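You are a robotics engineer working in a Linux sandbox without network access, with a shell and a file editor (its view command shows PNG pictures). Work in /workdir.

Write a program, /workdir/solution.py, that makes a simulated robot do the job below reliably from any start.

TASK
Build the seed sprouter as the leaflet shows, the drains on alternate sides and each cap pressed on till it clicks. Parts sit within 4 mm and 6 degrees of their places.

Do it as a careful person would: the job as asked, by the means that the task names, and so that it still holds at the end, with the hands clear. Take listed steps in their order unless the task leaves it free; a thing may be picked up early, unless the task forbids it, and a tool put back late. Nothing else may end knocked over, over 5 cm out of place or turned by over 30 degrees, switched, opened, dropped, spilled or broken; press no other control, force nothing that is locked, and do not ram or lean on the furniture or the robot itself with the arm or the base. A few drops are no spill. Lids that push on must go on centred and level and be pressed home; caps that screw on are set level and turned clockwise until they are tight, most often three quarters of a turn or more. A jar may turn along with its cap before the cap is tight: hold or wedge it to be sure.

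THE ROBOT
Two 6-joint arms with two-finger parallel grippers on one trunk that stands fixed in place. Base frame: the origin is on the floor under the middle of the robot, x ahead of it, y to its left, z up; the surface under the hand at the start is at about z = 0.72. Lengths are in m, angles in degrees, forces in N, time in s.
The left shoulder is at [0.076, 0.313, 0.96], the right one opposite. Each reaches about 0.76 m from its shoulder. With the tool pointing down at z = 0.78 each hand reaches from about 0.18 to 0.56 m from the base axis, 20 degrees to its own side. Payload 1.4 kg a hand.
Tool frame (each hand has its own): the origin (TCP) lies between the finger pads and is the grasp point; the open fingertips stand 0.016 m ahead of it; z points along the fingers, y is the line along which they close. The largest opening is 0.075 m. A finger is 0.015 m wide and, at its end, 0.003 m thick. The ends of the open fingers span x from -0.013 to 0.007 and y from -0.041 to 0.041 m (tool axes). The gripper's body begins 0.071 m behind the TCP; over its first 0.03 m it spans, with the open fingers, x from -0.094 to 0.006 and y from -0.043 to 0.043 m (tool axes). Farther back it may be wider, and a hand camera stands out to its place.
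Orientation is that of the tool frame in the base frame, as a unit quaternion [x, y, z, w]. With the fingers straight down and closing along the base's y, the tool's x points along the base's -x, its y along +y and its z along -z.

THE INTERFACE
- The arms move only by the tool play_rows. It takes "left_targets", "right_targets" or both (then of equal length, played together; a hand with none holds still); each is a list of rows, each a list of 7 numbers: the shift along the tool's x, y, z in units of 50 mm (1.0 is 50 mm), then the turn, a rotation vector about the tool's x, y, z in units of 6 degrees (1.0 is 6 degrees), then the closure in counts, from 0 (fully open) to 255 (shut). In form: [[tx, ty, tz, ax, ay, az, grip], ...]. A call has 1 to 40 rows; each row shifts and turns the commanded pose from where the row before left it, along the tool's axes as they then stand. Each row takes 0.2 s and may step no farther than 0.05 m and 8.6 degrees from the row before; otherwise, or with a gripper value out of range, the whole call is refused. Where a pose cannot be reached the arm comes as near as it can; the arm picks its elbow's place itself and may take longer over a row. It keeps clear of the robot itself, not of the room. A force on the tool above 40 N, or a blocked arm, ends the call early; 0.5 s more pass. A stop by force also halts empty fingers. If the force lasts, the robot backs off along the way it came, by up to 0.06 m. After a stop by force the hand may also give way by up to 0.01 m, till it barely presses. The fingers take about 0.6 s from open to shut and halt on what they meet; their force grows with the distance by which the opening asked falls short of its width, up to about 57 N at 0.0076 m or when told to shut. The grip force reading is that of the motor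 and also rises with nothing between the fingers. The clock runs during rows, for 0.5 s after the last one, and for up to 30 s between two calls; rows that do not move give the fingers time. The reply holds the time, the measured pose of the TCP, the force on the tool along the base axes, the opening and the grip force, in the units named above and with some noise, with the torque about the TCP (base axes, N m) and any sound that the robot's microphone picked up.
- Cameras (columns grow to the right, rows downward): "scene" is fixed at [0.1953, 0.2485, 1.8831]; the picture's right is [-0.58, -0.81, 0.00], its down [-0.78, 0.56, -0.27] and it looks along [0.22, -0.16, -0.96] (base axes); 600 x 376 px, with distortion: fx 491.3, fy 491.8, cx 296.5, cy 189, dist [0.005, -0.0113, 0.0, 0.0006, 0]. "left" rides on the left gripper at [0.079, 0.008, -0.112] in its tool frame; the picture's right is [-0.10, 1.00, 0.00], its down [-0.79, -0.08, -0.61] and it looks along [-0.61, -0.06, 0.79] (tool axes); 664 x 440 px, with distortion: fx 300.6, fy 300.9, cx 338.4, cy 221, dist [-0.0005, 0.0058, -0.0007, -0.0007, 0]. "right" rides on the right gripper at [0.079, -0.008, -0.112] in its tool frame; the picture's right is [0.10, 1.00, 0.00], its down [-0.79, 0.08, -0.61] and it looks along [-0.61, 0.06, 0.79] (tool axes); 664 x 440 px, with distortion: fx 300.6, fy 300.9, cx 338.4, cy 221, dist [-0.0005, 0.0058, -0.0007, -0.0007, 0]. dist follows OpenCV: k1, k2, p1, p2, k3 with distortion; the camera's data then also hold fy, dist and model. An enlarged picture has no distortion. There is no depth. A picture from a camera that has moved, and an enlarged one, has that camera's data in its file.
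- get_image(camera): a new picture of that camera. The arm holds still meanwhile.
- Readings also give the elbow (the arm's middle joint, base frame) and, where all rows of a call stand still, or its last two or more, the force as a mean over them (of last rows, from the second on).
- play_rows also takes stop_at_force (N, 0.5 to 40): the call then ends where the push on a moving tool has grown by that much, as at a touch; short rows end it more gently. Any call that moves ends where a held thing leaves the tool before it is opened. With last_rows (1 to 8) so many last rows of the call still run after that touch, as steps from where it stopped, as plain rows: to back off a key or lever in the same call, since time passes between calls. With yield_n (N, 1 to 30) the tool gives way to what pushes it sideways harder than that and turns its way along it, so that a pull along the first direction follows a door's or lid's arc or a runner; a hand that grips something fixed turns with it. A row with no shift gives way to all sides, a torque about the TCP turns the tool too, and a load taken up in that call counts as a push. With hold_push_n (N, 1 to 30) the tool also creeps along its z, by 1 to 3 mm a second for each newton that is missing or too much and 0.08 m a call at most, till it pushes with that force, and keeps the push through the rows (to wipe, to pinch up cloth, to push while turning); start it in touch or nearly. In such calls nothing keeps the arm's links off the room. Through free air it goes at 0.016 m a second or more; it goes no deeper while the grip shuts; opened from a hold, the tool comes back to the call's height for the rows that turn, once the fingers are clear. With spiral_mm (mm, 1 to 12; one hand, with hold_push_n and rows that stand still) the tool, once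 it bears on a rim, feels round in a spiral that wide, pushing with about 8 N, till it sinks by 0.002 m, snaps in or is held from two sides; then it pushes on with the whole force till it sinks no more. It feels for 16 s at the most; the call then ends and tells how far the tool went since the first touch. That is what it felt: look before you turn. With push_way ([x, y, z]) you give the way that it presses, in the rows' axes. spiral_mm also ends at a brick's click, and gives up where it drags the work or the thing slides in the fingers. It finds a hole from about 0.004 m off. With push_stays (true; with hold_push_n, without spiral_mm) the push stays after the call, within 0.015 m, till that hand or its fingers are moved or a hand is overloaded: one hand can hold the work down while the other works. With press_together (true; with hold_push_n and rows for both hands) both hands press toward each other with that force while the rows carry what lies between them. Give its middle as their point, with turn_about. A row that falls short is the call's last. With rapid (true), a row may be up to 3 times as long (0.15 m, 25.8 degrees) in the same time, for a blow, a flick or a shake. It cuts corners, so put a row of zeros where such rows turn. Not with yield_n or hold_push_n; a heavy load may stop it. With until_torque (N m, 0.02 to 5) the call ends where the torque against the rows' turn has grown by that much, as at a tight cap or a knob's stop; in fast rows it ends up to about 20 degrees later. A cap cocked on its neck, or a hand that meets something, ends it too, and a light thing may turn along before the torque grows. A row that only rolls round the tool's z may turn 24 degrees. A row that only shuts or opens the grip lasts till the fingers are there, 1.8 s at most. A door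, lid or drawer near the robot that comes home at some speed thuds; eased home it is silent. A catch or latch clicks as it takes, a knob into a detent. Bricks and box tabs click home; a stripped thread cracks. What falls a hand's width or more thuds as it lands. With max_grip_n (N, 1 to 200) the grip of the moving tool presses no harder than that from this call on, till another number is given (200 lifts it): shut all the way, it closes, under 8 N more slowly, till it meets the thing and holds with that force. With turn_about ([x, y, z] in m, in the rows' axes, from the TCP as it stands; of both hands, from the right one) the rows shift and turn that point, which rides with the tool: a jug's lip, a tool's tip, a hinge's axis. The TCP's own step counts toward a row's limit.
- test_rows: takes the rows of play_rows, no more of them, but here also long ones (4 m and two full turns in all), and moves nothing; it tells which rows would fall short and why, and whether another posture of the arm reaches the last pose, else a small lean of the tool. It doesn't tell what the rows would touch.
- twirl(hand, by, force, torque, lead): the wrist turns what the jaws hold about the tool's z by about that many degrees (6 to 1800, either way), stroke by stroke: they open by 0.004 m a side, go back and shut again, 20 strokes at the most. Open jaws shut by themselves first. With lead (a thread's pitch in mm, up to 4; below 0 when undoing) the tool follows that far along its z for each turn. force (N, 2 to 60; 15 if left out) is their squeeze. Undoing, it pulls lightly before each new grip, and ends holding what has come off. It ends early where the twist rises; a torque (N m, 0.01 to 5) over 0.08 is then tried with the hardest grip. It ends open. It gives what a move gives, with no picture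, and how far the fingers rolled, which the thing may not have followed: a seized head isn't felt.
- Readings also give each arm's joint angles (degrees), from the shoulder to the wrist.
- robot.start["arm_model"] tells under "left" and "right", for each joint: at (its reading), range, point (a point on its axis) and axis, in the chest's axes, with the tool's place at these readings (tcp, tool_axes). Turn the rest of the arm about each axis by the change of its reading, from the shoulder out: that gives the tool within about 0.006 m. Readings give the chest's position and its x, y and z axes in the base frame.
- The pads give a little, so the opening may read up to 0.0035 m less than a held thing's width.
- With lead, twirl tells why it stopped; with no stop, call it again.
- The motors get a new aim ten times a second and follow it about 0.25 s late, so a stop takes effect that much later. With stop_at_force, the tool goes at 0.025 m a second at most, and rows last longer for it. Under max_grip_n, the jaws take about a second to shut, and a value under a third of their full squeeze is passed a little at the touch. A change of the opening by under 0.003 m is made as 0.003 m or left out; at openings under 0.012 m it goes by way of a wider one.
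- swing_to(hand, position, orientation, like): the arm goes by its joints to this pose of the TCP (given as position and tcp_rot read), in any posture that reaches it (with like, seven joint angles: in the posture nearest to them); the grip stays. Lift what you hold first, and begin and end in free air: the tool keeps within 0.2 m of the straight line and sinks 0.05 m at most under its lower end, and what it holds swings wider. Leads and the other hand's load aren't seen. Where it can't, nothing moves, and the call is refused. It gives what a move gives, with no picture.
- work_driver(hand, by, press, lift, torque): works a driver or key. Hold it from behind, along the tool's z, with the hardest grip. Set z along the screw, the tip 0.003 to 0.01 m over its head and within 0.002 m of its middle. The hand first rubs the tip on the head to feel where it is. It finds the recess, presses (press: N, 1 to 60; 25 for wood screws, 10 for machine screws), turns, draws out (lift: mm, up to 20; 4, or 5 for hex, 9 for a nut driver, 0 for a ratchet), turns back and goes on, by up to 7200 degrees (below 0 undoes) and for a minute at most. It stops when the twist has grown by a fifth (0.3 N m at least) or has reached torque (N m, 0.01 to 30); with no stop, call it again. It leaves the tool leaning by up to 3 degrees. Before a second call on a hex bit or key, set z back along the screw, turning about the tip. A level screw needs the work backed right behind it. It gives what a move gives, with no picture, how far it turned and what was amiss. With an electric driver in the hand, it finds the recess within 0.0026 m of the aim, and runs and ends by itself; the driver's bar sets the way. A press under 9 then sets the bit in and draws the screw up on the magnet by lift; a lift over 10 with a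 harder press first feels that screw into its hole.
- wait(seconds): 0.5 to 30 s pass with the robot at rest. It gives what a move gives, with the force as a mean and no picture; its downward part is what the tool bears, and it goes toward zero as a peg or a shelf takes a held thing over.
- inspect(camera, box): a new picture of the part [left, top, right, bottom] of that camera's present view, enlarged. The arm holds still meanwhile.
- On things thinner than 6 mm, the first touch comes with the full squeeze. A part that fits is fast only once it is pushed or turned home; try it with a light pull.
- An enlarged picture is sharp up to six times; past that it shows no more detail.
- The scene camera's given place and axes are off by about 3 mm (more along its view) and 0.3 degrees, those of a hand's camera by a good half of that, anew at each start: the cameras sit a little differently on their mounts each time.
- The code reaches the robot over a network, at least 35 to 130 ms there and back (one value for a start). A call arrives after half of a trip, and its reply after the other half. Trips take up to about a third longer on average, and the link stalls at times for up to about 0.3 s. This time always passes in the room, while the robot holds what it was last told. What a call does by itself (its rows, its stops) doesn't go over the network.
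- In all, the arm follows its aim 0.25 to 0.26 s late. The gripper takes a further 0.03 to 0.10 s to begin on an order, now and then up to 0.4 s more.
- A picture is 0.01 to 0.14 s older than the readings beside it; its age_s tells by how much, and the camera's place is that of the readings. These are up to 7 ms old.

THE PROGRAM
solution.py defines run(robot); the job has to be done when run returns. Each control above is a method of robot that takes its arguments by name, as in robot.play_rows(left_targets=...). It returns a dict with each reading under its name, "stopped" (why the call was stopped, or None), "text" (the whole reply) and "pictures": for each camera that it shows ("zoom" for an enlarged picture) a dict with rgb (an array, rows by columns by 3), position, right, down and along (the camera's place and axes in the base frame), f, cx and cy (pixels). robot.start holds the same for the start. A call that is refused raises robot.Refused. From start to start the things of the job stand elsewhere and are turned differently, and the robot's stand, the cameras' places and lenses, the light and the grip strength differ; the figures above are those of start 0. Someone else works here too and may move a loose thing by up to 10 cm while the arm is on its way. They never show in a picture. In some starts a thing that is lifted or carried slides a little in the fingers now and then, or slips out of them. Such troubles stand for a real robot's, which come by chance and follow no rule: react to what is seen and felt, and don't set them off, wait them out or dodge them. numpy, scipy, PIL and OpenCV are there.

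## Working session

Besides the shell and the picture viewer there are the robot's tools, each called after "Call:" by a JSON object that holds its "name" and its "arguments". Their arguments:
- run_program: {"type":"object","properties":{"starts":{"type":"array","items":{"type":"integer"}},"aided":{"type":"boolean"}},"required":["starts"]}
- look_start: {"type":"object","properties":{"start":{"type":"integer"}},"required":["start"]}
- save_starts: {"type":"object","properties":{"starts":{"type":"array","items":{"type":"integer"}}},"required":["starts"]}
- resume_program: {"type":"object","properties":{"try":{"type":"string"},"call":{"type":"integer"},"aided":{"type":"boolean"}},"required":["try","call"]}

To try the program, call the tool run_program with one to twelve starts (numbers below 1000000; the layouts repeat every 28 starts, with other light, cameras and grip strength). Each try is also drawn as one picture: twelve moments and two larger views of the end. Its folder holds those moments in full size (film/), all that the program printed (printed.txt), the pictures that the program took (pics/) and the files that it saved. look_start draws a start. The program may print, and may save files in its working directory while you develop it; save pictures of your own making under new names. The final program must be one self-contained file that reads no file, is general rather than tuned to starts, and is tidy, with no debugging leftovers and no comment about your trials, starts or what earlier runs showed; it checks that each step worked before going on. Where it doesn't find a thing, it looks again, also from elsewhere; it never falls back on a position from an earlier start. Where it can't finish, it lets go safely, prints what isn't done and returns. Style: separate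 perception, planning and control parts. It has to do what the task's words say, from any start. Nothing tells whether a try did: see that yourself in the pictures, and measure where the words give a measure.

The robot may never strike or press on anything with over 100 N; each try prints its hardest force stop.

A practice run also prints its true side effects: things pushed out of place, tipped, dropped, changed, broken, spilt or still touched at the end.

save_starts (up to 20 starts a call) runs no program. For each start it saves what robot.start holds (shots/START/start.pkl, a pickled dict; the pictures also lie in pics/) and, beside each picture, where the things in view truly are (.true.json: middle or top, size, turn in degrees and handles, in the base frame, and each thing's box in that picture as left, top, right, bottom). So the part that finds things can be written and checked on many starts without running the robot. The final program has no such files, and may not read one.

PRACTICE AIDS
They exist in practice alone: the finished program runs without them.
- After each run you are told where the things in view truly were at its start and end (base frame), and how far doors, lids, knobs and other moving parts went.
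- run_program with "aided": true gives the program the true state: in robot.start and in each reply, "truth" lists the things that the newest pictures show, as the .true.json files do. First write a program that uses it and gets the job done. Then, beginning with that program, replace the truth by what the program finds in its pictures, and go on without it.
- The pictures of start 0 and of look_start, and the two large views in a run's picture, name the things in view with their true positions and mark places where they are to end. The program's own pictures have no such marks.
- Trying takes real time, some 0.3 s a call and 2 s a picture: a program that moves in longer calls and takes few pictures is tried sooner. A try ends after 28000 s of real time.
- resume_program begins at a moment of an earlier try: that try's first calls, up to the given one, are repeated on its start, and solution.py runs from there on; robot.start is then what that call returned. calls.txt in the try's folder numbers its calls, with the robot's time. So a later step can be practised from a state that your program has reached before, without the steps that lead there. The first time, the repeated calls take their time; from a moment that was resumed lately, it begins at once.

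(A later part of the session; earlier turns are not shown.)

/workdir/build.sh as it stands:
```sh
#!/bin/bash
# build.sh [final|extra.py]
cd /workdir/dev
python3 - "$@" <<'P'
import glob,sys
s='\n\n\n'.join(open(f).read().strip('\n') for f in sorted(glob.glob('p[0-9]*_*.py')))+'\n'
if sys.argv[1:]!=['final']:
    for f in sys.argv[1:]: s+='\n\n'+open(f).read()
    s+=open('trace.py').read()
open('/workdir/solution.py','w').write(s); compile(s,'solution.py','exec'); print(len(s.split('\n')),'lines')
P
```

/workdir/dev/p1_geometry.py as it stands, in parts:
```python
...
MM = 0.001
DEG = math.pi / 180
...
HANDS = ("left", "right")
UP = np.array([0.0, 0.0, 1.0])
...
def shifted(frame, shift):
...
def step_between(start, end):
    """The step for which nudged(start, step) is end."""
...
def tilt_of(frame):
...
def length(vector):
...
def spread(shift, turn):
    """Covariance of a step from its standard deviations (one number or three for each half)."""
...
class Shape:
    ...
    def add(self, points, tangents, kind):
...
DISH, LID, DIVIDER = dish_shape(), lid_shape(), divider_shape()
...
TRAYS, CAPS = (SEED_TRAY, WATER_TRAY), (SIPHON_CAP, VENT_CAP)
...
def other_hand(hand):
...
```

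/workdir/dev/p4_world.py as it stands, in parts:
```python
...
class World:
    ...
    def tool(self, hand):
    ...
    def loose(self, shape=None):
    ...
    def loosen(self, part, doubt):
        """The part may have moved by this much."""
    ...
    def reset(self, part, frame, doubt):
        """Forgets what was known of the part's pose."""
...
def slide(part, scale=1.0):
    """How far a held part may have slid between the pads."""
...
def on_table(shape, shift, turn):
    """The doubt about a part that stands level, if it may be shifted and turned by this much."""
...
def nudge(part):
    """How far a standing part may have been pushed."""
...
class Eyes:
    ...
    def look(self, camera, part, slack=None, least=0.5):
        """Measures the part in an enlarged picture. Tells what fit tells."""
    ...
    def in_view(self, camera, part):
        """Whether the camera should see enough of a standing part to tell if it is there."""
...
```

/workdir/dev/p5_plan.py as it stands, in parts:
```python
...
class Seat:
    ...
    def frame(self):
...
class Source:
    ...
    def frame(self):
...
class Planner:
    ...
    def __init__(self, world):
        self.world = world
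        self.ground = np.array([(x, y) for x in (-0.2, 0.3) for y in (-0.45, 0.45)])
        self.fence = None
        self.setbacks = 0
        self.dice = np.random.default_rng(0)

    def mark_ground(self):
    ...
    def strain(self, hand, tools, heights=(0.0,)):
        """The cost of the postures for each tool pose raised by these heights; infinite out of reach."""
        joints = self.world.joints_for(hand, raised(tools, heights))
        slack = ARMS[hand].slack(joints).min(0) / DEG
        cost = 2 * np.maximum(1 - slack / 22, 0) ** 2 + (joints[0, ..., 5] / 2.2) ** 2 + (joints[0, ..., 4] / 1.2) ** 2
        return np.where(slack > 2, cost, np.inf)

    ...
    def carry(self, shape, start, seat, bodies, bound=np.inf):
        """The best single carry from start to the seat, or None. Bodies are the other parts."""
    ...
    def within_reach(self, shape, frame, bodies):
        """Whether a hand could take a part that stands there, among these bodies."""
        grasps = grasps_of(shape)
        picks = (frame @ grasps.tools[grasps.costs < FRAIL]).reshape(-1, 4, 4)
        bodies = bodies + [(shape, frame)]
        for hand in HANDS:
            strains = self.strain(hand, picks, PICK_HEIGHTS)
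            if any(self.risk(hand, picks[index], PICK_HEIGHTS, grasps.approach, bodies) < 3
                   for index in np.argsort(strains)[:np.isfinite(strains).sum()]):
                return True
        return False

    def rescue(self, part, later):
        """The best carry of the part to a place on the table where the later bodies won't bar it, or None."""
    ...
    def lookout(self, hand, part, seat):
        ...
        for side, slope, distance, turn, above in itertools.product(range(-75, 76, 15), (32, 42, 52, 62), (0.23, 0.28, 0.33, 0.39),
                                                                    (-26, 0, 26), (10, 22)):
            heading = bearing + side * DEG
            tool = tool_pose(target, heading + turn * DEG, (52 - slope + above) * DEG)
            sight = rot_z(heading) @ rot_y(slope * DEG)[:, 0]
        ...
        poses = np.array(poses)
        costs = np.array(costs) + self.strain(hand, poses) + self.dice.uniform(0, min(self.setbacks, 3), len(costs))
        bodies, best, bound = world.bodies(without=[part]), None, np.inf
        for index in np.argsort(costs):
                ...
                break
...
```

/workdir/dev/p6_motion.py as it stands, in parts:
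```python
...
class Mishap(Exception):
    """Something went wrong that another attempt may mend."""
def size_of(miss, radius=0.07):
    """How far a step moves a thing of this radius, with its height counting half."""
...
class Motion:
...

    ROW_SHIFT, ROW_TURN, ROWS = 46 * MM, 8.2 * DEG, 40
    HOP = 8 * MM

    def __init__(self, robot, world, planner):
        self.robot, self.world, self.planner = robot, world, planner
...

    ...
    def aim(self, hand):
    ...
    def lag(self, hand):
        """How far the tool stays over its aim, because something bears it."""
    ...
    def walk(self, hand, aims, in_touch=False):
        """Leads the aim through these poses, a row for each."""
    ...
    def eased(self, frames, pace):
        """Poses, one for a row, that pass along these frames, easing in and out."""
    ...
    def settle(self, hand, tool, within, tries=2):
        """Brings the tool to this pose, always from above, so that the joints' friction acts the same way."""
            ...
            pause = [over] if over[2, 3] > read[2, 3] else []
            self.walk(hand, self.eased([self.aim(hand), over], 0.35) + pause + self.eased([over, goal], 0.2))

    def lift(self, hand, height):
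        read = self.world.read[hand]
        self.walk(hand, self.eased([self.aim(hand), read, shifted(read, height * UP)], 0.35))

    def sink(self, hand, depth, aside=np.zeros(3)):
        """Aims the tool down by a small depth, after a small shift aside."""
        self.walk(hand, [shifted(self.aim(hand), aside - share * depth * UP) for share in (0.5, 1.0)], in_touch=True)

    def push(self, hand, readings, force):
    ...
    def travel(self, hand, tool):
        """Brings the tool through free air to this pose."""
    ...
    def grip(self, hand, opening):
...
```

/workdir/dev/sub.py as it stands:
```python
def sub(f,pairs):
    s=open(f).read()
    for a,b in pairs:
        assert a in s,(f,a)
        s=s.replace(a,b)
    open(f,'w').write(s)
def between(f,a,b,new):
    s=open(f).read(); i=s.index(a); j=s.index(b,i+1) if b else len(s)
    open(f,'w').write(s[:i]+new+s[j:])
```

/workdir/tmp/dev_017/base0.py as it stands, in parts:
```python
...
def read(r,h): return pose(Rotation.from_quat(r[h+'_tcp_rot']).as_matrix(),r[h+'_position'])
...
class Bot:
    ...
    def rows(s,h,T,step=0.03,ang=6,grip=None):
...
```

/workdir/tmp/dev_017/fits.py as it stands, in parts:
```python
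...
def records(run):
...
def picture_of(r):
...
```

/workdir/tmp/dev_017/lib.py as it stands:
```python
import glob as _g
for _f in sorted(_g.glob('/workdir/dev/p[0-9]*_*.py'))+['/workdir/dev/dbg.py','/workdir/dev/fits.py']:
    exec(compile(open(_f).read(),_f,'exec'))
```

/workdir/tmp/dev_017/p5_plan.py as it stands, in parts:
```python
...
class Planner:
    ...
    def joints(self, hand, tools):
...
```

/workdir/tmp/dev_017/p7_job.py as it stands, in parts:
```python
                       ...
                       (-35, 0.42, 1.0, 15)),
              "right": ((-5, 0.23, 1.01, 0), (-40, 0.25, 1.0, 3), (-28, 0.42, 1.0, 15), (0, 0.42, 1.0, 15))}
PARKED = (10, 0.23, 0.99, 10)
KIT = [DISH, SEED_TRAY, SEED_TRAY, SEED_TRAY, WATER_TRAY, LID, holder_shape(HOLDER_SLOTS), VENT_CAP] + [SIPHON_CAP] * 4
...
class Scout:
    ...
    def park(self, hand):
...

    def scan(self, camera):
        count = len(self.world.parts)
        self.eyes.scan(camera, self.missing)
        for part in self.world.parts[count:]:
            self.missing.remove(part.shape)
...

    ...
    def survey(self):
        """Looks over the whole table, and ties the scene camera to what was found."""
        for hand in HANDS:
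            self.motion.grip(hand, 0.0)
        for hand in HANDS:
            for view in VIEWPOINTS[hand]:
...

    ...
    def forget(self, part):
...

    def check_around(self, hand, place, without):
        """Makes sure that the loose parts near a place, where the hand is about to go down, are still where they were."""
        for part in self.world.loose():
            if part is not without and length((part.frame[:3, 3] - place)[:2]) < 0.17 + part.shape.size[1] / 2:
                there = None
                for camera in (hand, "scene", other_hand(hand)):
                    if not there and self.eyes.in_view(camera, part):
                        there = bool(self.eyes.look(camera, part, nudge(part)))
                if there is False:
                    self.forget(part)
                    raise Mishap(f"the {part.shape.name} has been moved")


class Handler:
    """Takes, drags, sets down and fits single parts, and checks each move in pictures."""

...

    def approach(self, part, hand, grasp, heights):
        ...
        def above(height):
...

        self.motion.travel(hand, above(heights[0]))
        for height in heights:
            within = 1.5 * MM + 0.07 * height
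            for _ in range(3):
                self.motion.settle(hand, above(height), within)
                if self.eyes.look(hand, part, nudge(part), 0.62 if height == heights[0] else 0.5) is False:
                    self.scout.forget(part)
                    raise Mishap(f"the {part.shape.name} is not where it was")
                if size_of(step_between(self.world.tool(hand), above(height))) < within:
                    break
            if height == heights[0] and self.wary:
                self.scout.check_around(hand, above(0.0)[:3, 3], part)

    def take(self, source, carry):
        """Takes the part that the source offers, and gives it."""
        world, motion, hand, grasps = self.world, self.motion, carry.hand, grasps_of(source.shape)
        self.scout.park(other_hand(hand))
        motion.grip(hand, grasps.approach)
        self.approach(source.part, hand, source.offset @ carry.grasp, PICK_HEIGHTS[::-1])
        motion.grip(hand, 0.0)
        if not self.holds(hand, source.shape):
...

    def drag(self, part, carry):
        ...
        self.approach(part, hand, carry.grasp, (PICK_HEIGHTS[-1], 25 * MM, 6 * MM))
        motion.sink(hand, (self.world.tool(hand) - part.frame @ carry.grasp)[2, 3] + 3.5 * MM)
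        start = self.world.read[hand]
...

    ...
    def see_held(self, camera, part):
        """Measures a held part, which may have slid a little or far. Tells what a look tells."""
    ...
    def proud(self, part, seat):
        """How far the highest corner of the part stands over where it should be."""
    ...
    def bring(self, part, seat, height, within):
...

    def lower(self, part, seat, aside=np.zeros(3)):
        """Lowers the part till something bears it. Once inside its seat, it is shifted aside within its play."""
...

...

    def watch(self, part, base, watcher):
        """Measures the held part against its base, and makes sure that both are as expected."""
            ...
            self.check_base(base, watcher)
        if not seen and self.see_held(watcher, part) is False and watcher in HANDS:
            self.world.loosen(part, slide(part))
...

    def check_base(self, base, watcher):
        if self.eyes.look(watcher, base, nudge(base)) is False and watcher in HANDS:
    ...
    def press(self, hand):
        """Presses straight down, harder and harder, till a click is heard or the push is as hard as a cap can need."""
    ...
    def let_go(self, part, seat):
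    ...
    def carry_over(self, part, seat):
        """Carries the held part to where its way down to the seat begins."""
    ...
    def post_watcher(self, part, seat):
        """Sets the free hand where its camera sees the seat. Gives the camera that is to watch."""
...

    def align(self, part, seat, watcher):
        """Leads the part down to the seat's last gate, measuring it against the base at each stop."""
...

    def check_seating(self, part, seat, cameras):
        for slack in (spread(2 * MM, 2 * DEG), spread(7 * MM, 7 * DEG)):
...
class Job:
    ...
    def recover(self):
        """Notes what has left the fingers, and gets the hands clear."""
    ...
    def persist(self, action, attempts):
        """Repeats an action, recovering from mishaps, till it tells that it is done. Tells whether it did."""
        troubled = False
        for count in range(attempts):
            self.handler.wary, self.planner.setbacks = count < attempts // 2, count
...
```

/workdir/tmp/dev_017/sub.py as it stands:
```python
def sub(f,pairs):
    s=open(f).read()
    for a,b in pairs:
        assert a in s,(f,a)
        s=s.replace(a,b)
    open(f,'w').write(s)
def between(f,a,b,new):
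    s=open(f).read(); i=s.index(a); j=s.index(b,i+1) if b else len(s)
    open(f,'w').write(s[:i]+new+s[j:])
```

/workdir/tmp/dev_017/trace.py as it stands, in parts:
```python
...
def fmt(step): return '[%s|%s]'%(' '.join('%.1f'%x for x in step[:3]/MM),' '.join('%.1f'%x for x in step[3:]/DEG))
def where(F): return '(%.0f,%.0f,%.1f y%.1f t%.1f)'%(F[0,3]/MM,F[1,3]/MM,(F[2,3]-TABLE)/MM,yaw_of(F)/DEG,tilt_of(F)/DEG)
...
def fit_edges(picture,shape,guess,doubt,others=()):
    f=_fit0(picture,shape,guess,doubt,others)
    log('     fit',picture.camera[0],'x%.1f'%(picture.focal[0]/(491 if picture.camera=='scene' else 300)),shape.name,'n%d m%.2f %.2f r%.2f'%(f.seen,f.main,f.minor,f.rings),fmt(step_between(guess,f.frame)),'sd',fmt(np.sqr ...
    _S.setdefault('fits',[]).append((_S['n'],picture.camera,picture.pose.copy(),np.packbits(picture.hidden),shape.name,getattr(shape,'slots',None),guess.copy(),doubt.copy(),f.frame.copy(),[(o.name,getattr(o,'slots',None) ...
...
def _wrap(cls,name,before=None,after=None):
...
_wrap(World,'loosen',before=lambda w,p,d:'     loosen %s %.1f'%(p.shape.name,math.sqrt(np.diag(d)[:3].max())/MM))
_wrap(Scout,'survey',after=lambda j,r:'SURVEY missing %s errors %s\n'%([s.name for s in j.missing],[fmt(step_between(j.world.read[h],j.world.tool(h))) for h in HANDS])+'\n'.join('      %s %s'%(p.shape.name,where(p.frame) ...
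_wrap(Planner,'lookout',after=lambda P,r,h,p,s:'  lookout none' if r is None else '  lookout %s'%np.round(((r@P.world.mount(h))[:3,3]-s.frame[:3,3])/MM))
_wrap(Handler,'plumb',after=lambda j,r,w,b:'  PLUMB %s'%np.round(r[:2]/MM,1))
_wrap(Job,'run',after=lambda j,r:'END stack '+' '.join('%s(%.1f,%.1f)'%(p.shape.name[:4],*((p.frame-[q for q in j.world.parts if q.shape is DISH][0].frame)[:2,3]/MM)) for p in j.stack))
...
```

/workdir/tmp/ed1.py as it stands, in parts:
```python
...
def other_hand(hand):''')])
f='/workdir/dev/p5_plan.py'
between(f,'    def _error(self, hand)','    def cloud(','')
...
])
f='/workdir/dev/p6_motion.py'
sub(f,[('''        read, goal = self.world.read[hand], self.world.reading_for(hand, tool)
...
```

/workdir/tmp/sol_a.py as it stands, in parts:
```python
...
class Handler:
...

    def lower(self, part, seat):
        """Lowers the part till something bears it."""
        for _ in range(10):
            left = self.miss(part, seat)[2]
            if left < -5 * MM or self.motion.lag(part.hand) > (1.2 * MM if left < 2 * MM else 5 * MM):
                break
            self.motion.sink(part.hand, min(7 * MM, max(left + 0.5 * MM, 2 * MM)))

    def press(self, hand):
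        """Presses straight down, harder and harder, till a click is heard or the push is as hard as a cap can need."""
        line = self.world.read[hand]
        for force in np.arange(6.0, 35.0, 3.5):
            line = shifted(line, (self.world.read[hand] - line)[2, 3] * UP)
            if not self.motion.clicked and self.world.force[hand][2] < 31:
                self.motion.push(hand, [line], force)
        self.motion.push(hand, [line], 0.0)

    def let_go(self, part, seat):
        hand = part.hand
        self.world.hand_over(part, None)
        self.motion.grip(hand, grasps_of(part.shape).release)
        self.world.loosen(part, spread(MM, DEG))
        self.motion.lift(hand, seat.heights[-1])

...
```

```bash
cd /workdir && cat > tmp/ed3.py <<'EOF'
import sys; sys.path.insert(0,'/workdir/dev')
from sub import *
f='/workdir/dev/p5_plan.py'
sub(f,[('''        self.setbacks = 0
        self.dice = np.random.default_rng(0)
''','''        self.reconsider(0)

    def reconsider(self, setbacks):
        """After setbacks, postures get extra costs at random, so that other ones are tried."""
        self.setbacks, self.whim = setbacks, np.random.default_rng(setbacks).normal(0, 2, 6)
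'''),
('''        return np.where(slack > 2, cost, np.inf)''','''        cost += 0.4 * min(self.setbacks, 3) * (1 + np.sin(joints[0] @ self.whim))
        return np.where(slack > 2, cost, np.inf)'''),
(' + self.dice.uniform(0, min(self.setbacks, 3), len(costs))',''),
])
f='/workdir/dev/p6_motion.py'
sub(f,[('''    HOP = 8 * MM
''','''    HOP = 8 * MM
    TOUCH = 5.5
'''),
('''self.eased([over, goal], 0.2))
''','''self.eased([over, goal], 0.2))
            if self.world.force[hand][2] > self.TOUCH and (self.world.read[hand] - goal)[2, 3] > 2 * MM:
                self.lift(hand, 2 * self.HOP)
                raise Mishap(f"the {hand} hand has met something on its way down")
'''),
('''    def sink(self, hand, depth, aside=np.zeros(3)):
        """Aims the tool down by a small depth, after a small shift aside."""
        self.walk(hand, [shifted(self.aim(hand), aside - share * depth * UP) for share in (0.5, 1.0)], in_touch=True)
''','''    def inch(self, hand, shift):
        """Moves the aim by a small shift, in touch or nearly."""
        self.walk(hand, [shifted(self.aim(hand), share * shift) for share in (0.5, 1.0)], in_touch=True)
''')])
f='/workdir/dev/p7_job.py'
sub(f,[('''    def scan(self, camera):
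        count = len(self.world.parts)
        self.eyes.scan(camera, self.missing)
''','''    def scan(self, camera, shapes=KIT):
        count = len(self.world.parts)
        self.eyes.scan(camera, [shape for shape in self.missing if shape in shapes])
'''),
('''        """Looks over the whole table, and ties the scene camera to what was found."""
        for hand in HANDS:
            self.motion.grip(hand, 0.0)
''','''        """Looks over the whole table. The dish, as the scene camera sees it, gives the hands' cameras a first bearing."""
        for hand in HANDS:
            self.motion.grip(hand, 0.0)
            self.park(hand)
        self.scan("scene", [DISH])
'''),
('''"right": ((-5, 0.23, 1.01, 0), (-40, 0.25, 1.0, 3), (-28, 0.42, 1.0, 15), (0, 0.42, 1.0, 15))}''',
 '''"right": ((-40, 0.25, 1.0, 3), (-28, 0.42, 1.0, 15), (0, 0.42, 1.0, 15), (-5, 0.23, 1.01, 0))}'''),
('motion.sink(hand, (self.world.tool(hand) - part.frame @ carry.grasp)[2, 3] + 3.5 * MM)','motion.inch(hand, ((part.frame @ carry.grasp - self.world.tool(hand))[2, 3] - 3.5 * MM) * UP)'),
('''            motion.grip(hand, grasps.approach)
            raise Mishap(f"the fingers missed''','''            motion.grip(hand, grasps.approach)
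            self.scout.forget(source.part)
            raise Mishap(f"the fingers missed'''),
])
between(f,'    def check_around(','class Handler','''    def check_around(self, hand, place, without):
        """Makes sure that the loose parts near a place, where the hand is about to go down, are still where they were."""
        for part in self.world.loose():
            if part is not without and length((part.frame[:3, 3] - place)[:2]) < 0.17 + part.shape.size[1] / 2:
                looks = []
                for camera in (hand, "scene", other_hand(hand)):
                    if True not in looks and self.eyes.in_view(camera, part):
                        looks.append(self.eyes.look(camera, part, nudge(part), self.eyes.SURE))
                if False in looks and True not in looks:
                    self.forget(part)
                    raise Mishap(f"the {part.shape.name} has been moved")


''')
between(f,'        self.motion.travel(hand, above(heights[0]))','    def take(','''        self.motion.travel(hand, above(heights[0]))
        for height in heights:
            within, first = 1.5 * MM + 0.07 * height, height == heights[0]
            for _ in range(3):
                self.motion.settle(hand, above(height), within)
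                there = self.eyes.look(hand, part, nudge(part), self.eyes.SURE if first else 0.5)
                if there is False:
                    self.scout.forget(part)
                    raise Mishap(f"the {part.shape.name} is not where it was")
                if size_of(step_between(self.world.tool(hand), above(height))) < within:
                    break
            if first and self.wary:
                self.scout.check_around(hand, above(0.0)[:3, 3], there and part)

''')
between(f,'    def lower(self','    def watch(','''    def lower(self, part, seat):
        """Lowers the part till something bears it. A cap goes in short steps, so that it presses little if it catches."""
        stride, give = (2.5 * MM, 2.8 * MM) if part.shape in CAPS else (5 * MM, 4 * MM)
        for _ in range(14):
            left = self.miss(part, seat)[2]
            if left < -5 * MM or self.motion.lag(part.hand) > (1.2 * MM if left < 2 * MM else give):
                break
            self.motion.inch(part.hand, -min(stride, max(left + 0.5 * MM, 2 * MM)) * UP)

    def plumb(self, hand, base, watcher):
        """By the cap that the hand holds, draws the layers within their play till the top one is over the dish."""
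        dish = next(part for part in self.world.parts if part.shape is DISH)
        for _ in range(4):
            for part, shift in ((base, 1.5 * MM), (dish, 0.7 * MM)):
                self.world.loosen(part, on_table(part.shape, shift, 0.5 * DEG))
                if not self.eyes.look(watcher, part, nudge(part)):
                    return
            offset = (dish.frame - base.frame)[:3, 3] * (1, 1, 0)
            if length(offset) < 1.2 * MM:
                return
            self.motion.inch(hand, offset * min(1.0, 3 * MM / length(offset)))

''')
between(f,'        if not seen and self.see_held(watcher, part) is False','    def check_base(','''        if not seen and self.see_held(watcher, part) is False and watcher in HANDS and not self.see_held(part.hand, part):
            self.world.loosen(part, slide(part))
            raise Mishap(f"the {part.shape.name} is not seen in the fingers as expected")

''')
between(f,'    def align(self','    def check_seating(','''    def align(self, part, seat, watcher, stops):
        """Leads the part down by these stops (height and leeway), measuring it against the base at each."""
        for height, within in stops:
            for _ in range(4):
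                self.bring(part, seat, height, 0.7 * within)
                self.watch(part, seat.base, watcher)
                miss = size_of(self.miss(part, seat, height), part.shape.size[1] / 2)
                if miss < within:
                    break
            if miss > within + MM:
                raise Mishap(f"the {part.shape.name} does not line up")

    def insert(self, part, seat, watcher):
        """Lowers the part into its seat. Where it catches, it is lifted and lined up anew."""
        stops = [(seat.entry, 5 * MM), (seat.gates[0] + 10 * MM, 2 * MM)]
        for _ in range(3):
            self.align(part, seat, watcher, stops + [(gate, 0.7 * MM) for gate in seat.gates])
            self.motion.clicked, stops = False, []
            self.lower(part, seat)
            if part.shape not in CAPS:
                self.watch(part, seat.base, watcher)
            elif self.miss(part, seat)[2] > 3 * MM:
                self.see_held(watcher, part)
            if self.proud(part, seat) < 4 * MM or self.motion.clicked:
                return
            self.motion.lift(part.hand, seat.gates[0])
            self.world.loosen(part, slide(part, 0.4))
            self.world.loosen(seat.base, on_table(seat.base.shape, 1.5 * MM, DEG))
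            self.check_base(seat.base, watcher)
        raise Mishap(f"the {part.shape.name} does not go in")

    def install(self, part, seat):
        """Fits the held part onto its seat, and checks that it sits there."""
        hand, base = part.hand, seat.base
        self.carry_over(part, seat)
        watcher = self.post_watcher(part, seat)
        self.check_base(base, watcher)
        self.insert(part, seat, watcher)
        if part.shape in CAPS:
            self.press(hand)
        fast = part.shape in CAPS and self.motion.clicked
        if fast and watcher in HANDS:
            self.plumb(hand, base, watcher)
        self.let_go(part, seat)
        self.eyes.look(watcher, base, nudge(base))
        if fast:
            self.world.reset(part, seat.frame, spread(0.5 * MM, 0.5 * DEG))
        else:
            self.check_seating(part, seat, (watcher, hand))

''')
between(f,'        troubled = False\n        for count','        return False\n\n    def finish','''        troubled, setbacks = False, 0
        for _ in range(attempts):
            self.handler.wary = setbacks < attempts // 2
            self.planner.reconsider(setbacks)
            try:
                if troubled:
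                    self.recover()
                troubled = False
                if action():
                    return True
            except Mishap as mishap:
                print(mishap)
                troubled, setbacks = True, setbacks + 1
''')
f='/workdir/dev/trace.py'
sub(f,[("""_wrap(Handler,'plumb',after=lambda j,r,w,b:'  PLUMB %s'%np.round(r[:2]/MM,1))""",
"""_off=lambda j,b:np.round((b.frame-[q for q in j.world.parts if q.shape is DISH][0].frame)[:2,3]/MM,1)
_wrap(Handler,'plumb',before=lambda j,h,b,w:'  plumb from %s'%_off(j,b),after=lambda j,r,h,b,w:'  PLUMB %s'%_off(j,b))
_wrap(Motion,'inch',before=lambda m,h,s:'   inch %s lag %.1f'%(np.round(s/MM,1),m.lag(h)/MM))"""),
("'n%d m%.2f %.2f r%.2f'%(f.seen,f.main,f.minor,f.rings)","'n%d m%.2f %.2f r%.2f s%.2f'%(f.seen,f.main,f.minor,f.rings,f.score)"),
("fmt(step_between(j.world.read[h],j.world.tool(h))) for h in HANDS","np.round(j.world.error[j.world.arm_states[h][:6]]/DEG,1) for h in HANDS")])
EOF
python3 tmp/ed3.py && ./build.sh && cd dev && python3 t4.py 0 4 8 12 && cat > w1.py <<'EOF'
# false acceptance of wider fits on standing table parts
from lib import *
for run in sys.argv[1:]:
    R=records(run); seen=set(); rows=[]
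    for r in R:
        if r.cam not in HANDS or (r.n,r.shape.name) in seen or r.full: continue
        seen.add((r.n,r.shape.name))
        if tilt_of(r.guess)>0.3*DEG or len(rows)>150: continue
        p=picture_of(r); f=fit_edges(p,r.shape,r.guess,r.doubt,r.others)
        if f.seen<36 or f.score>=0.9: continue
        g=fit_edges(p,r.shape,r.guess,r.doubt+2*on_table(r.shape,3*MM,2*DEG),r.others)
        rows.append(g.score-f.score)
        if g.score>f.score+0.04: print(run,r.n,r.shape.name,'n',f.seen,'m %.2f %.2f s %.2f %.2f'%(f.main,g.main,f.score,g.score),fmt(step_between(f.frame,g.frame)))
    print(run,len(rows),np.percentile(rows,[50,90,99]))
EOF
python3 w1.py 017_start6 017_start29
```

```text
2236 lines
0 seL1.3/0 diR1.5/20 siL1.7/0 seL1.2/10 diR1.5/20 siL1.7/0 seL2.3/30 diR1.9/20 siL2.2/20 R5.1/0:waL1.4/20 siL4.2/30 liR3.0/30 veL2.8/20 38s
4 seL1.2/10 diR1.2/10 siL2.2/20 seL1.2/10 diR1.3/10 siL2.3/20 seL2.3/40 diR3.7/10 siL3.8/38 waR2.6/10 siL4.2/38 liR2.9/30 veL4.2/30 37s
8 seL1.0/0 diR1.2/10 siL1.9/10 seL1.4/10 diR1.2/10 siL3.0/30 seL1.5/10 diR1.5/20 siL3.9/38 waR2.0/20 siL8.6/55 liR2.9/30 veL3.0/20 28s
12 seL1.0/0 diR2.5/38 siL2.8/30 seL1.3/20 diR2.8/38 siL3.6/38 seL1.4/20 diR3.1/45 siL3.7/38 R4.9/0:waL1.3/10 siL4.9/49 liR3.5/45 veL2.9/20 39s
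017_start6 47 water tray n 176 m 0.50 0.52 s 0.39 0.54 [-16.2   0.2  -3.2] mm [-0.84 -0.39 -1.52] deg
017_start6 48 seed tray n 176 m 0.19 0.57 s 0.20 0.39 [ -6.1  -6.9  -1.5] mm [ 0.11 -0.30  0.06] deg
017_start6 51 drip dish n 162 m 0.78 0.86 s 0.68 0.75 [ -2.1  -3.1   4.4] mm [ 1.03  0.35  0.10] deg
017_start6 56 lid n 104 m 0.49 0.62 s 0.40 0.51 [-10.3   2.0  -0.4] mm [ 0.14  0.41  0.35] deg
017_start6 86 drip dish n 89 m 0.89 0.92 s 0.73 0.89 [  0.9   0.4  -0.5] mm [ 0.10 -0.49 -0.26] deg
017_start6 152 divider holder n 328 m 0.92 0.93 s 0.75 0.86 [  1.9   1.0   0.1] mm [ 0.07 -0.09  0.03] deg
017_start6 169 seed tray n 137 m 0.66 0.95 s 0.67 0.89 [ -0.1  -0.1  -0.3] mm [ 0.25 -1.10  0.48] deg
017_start6 507 water tray n 163 m 0.74 0.97 s 0.63 0.90 [ -1.0  -0.6   0.9] mm [-0.68 -2.43 -0.18] deg
017_start6 510 divider holder n 68 m 0.93 0.97 s 0.73 0.93 [  5.3  -2.4  -3.8] mm [ 0.73  0.42  0.07] deg
017_start6 568 siphon cap n 86 m 0.79 0.87 s 0.79 0.87 [  3.1  -0.2  -0.1] mm [ 0.04  0.11 -0.02] deg
017_start6 136 [5.51169117e-05 2.57680174e-02 2.12290406e-01]
017_start29 17 lid n 66 m 0.78 0.94 s 0.62 0.74 [  6.4  -0.1   0.0] mm [ 0.03  0.07 -0.03] deg
017_start29 231 water tray n 96 m 0.57 0.72 s 0.43 0.53 [  4.4   1.2  -1.0] mm [ 0.06 -1.11 -1.25] deg
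017_start29 338 divider holder n 173 m 0.76 0.74 s 0.64 0.71 [ -0.9  -3.3   1.6] mm [-0.23  0.46  0.00] deg
017_start29 339 water tray n 176 m 0.62 0.96 s 0.45 0.90 [ -3.9  -3.9   5.0] mm [ 0.92 -0.61  0.46] deg
017_start29 151 [0.00017397 0.00354904 0.11055692]
```

```bash
cd /workdir && python3 - <<'EOF'
import sys; sys.path.insert(0,'/workdir/dev')
from sub import *
sub('/workdir/dev/p7_job.py',[('''            if part.shape not in CAPS:
                self.watch(part, seat.base, watcher)
            elif self.miss(part, seat)[2] > 3 * MM:
                self.see_held(watcher, part)
''','''            if part.shape in CAPS:
                self.see_held(watcher, part)
            else:
                self.watch(part, seat.base, watcher)
''')])
EOF
./build.sh
```

```text
2236 lines
```

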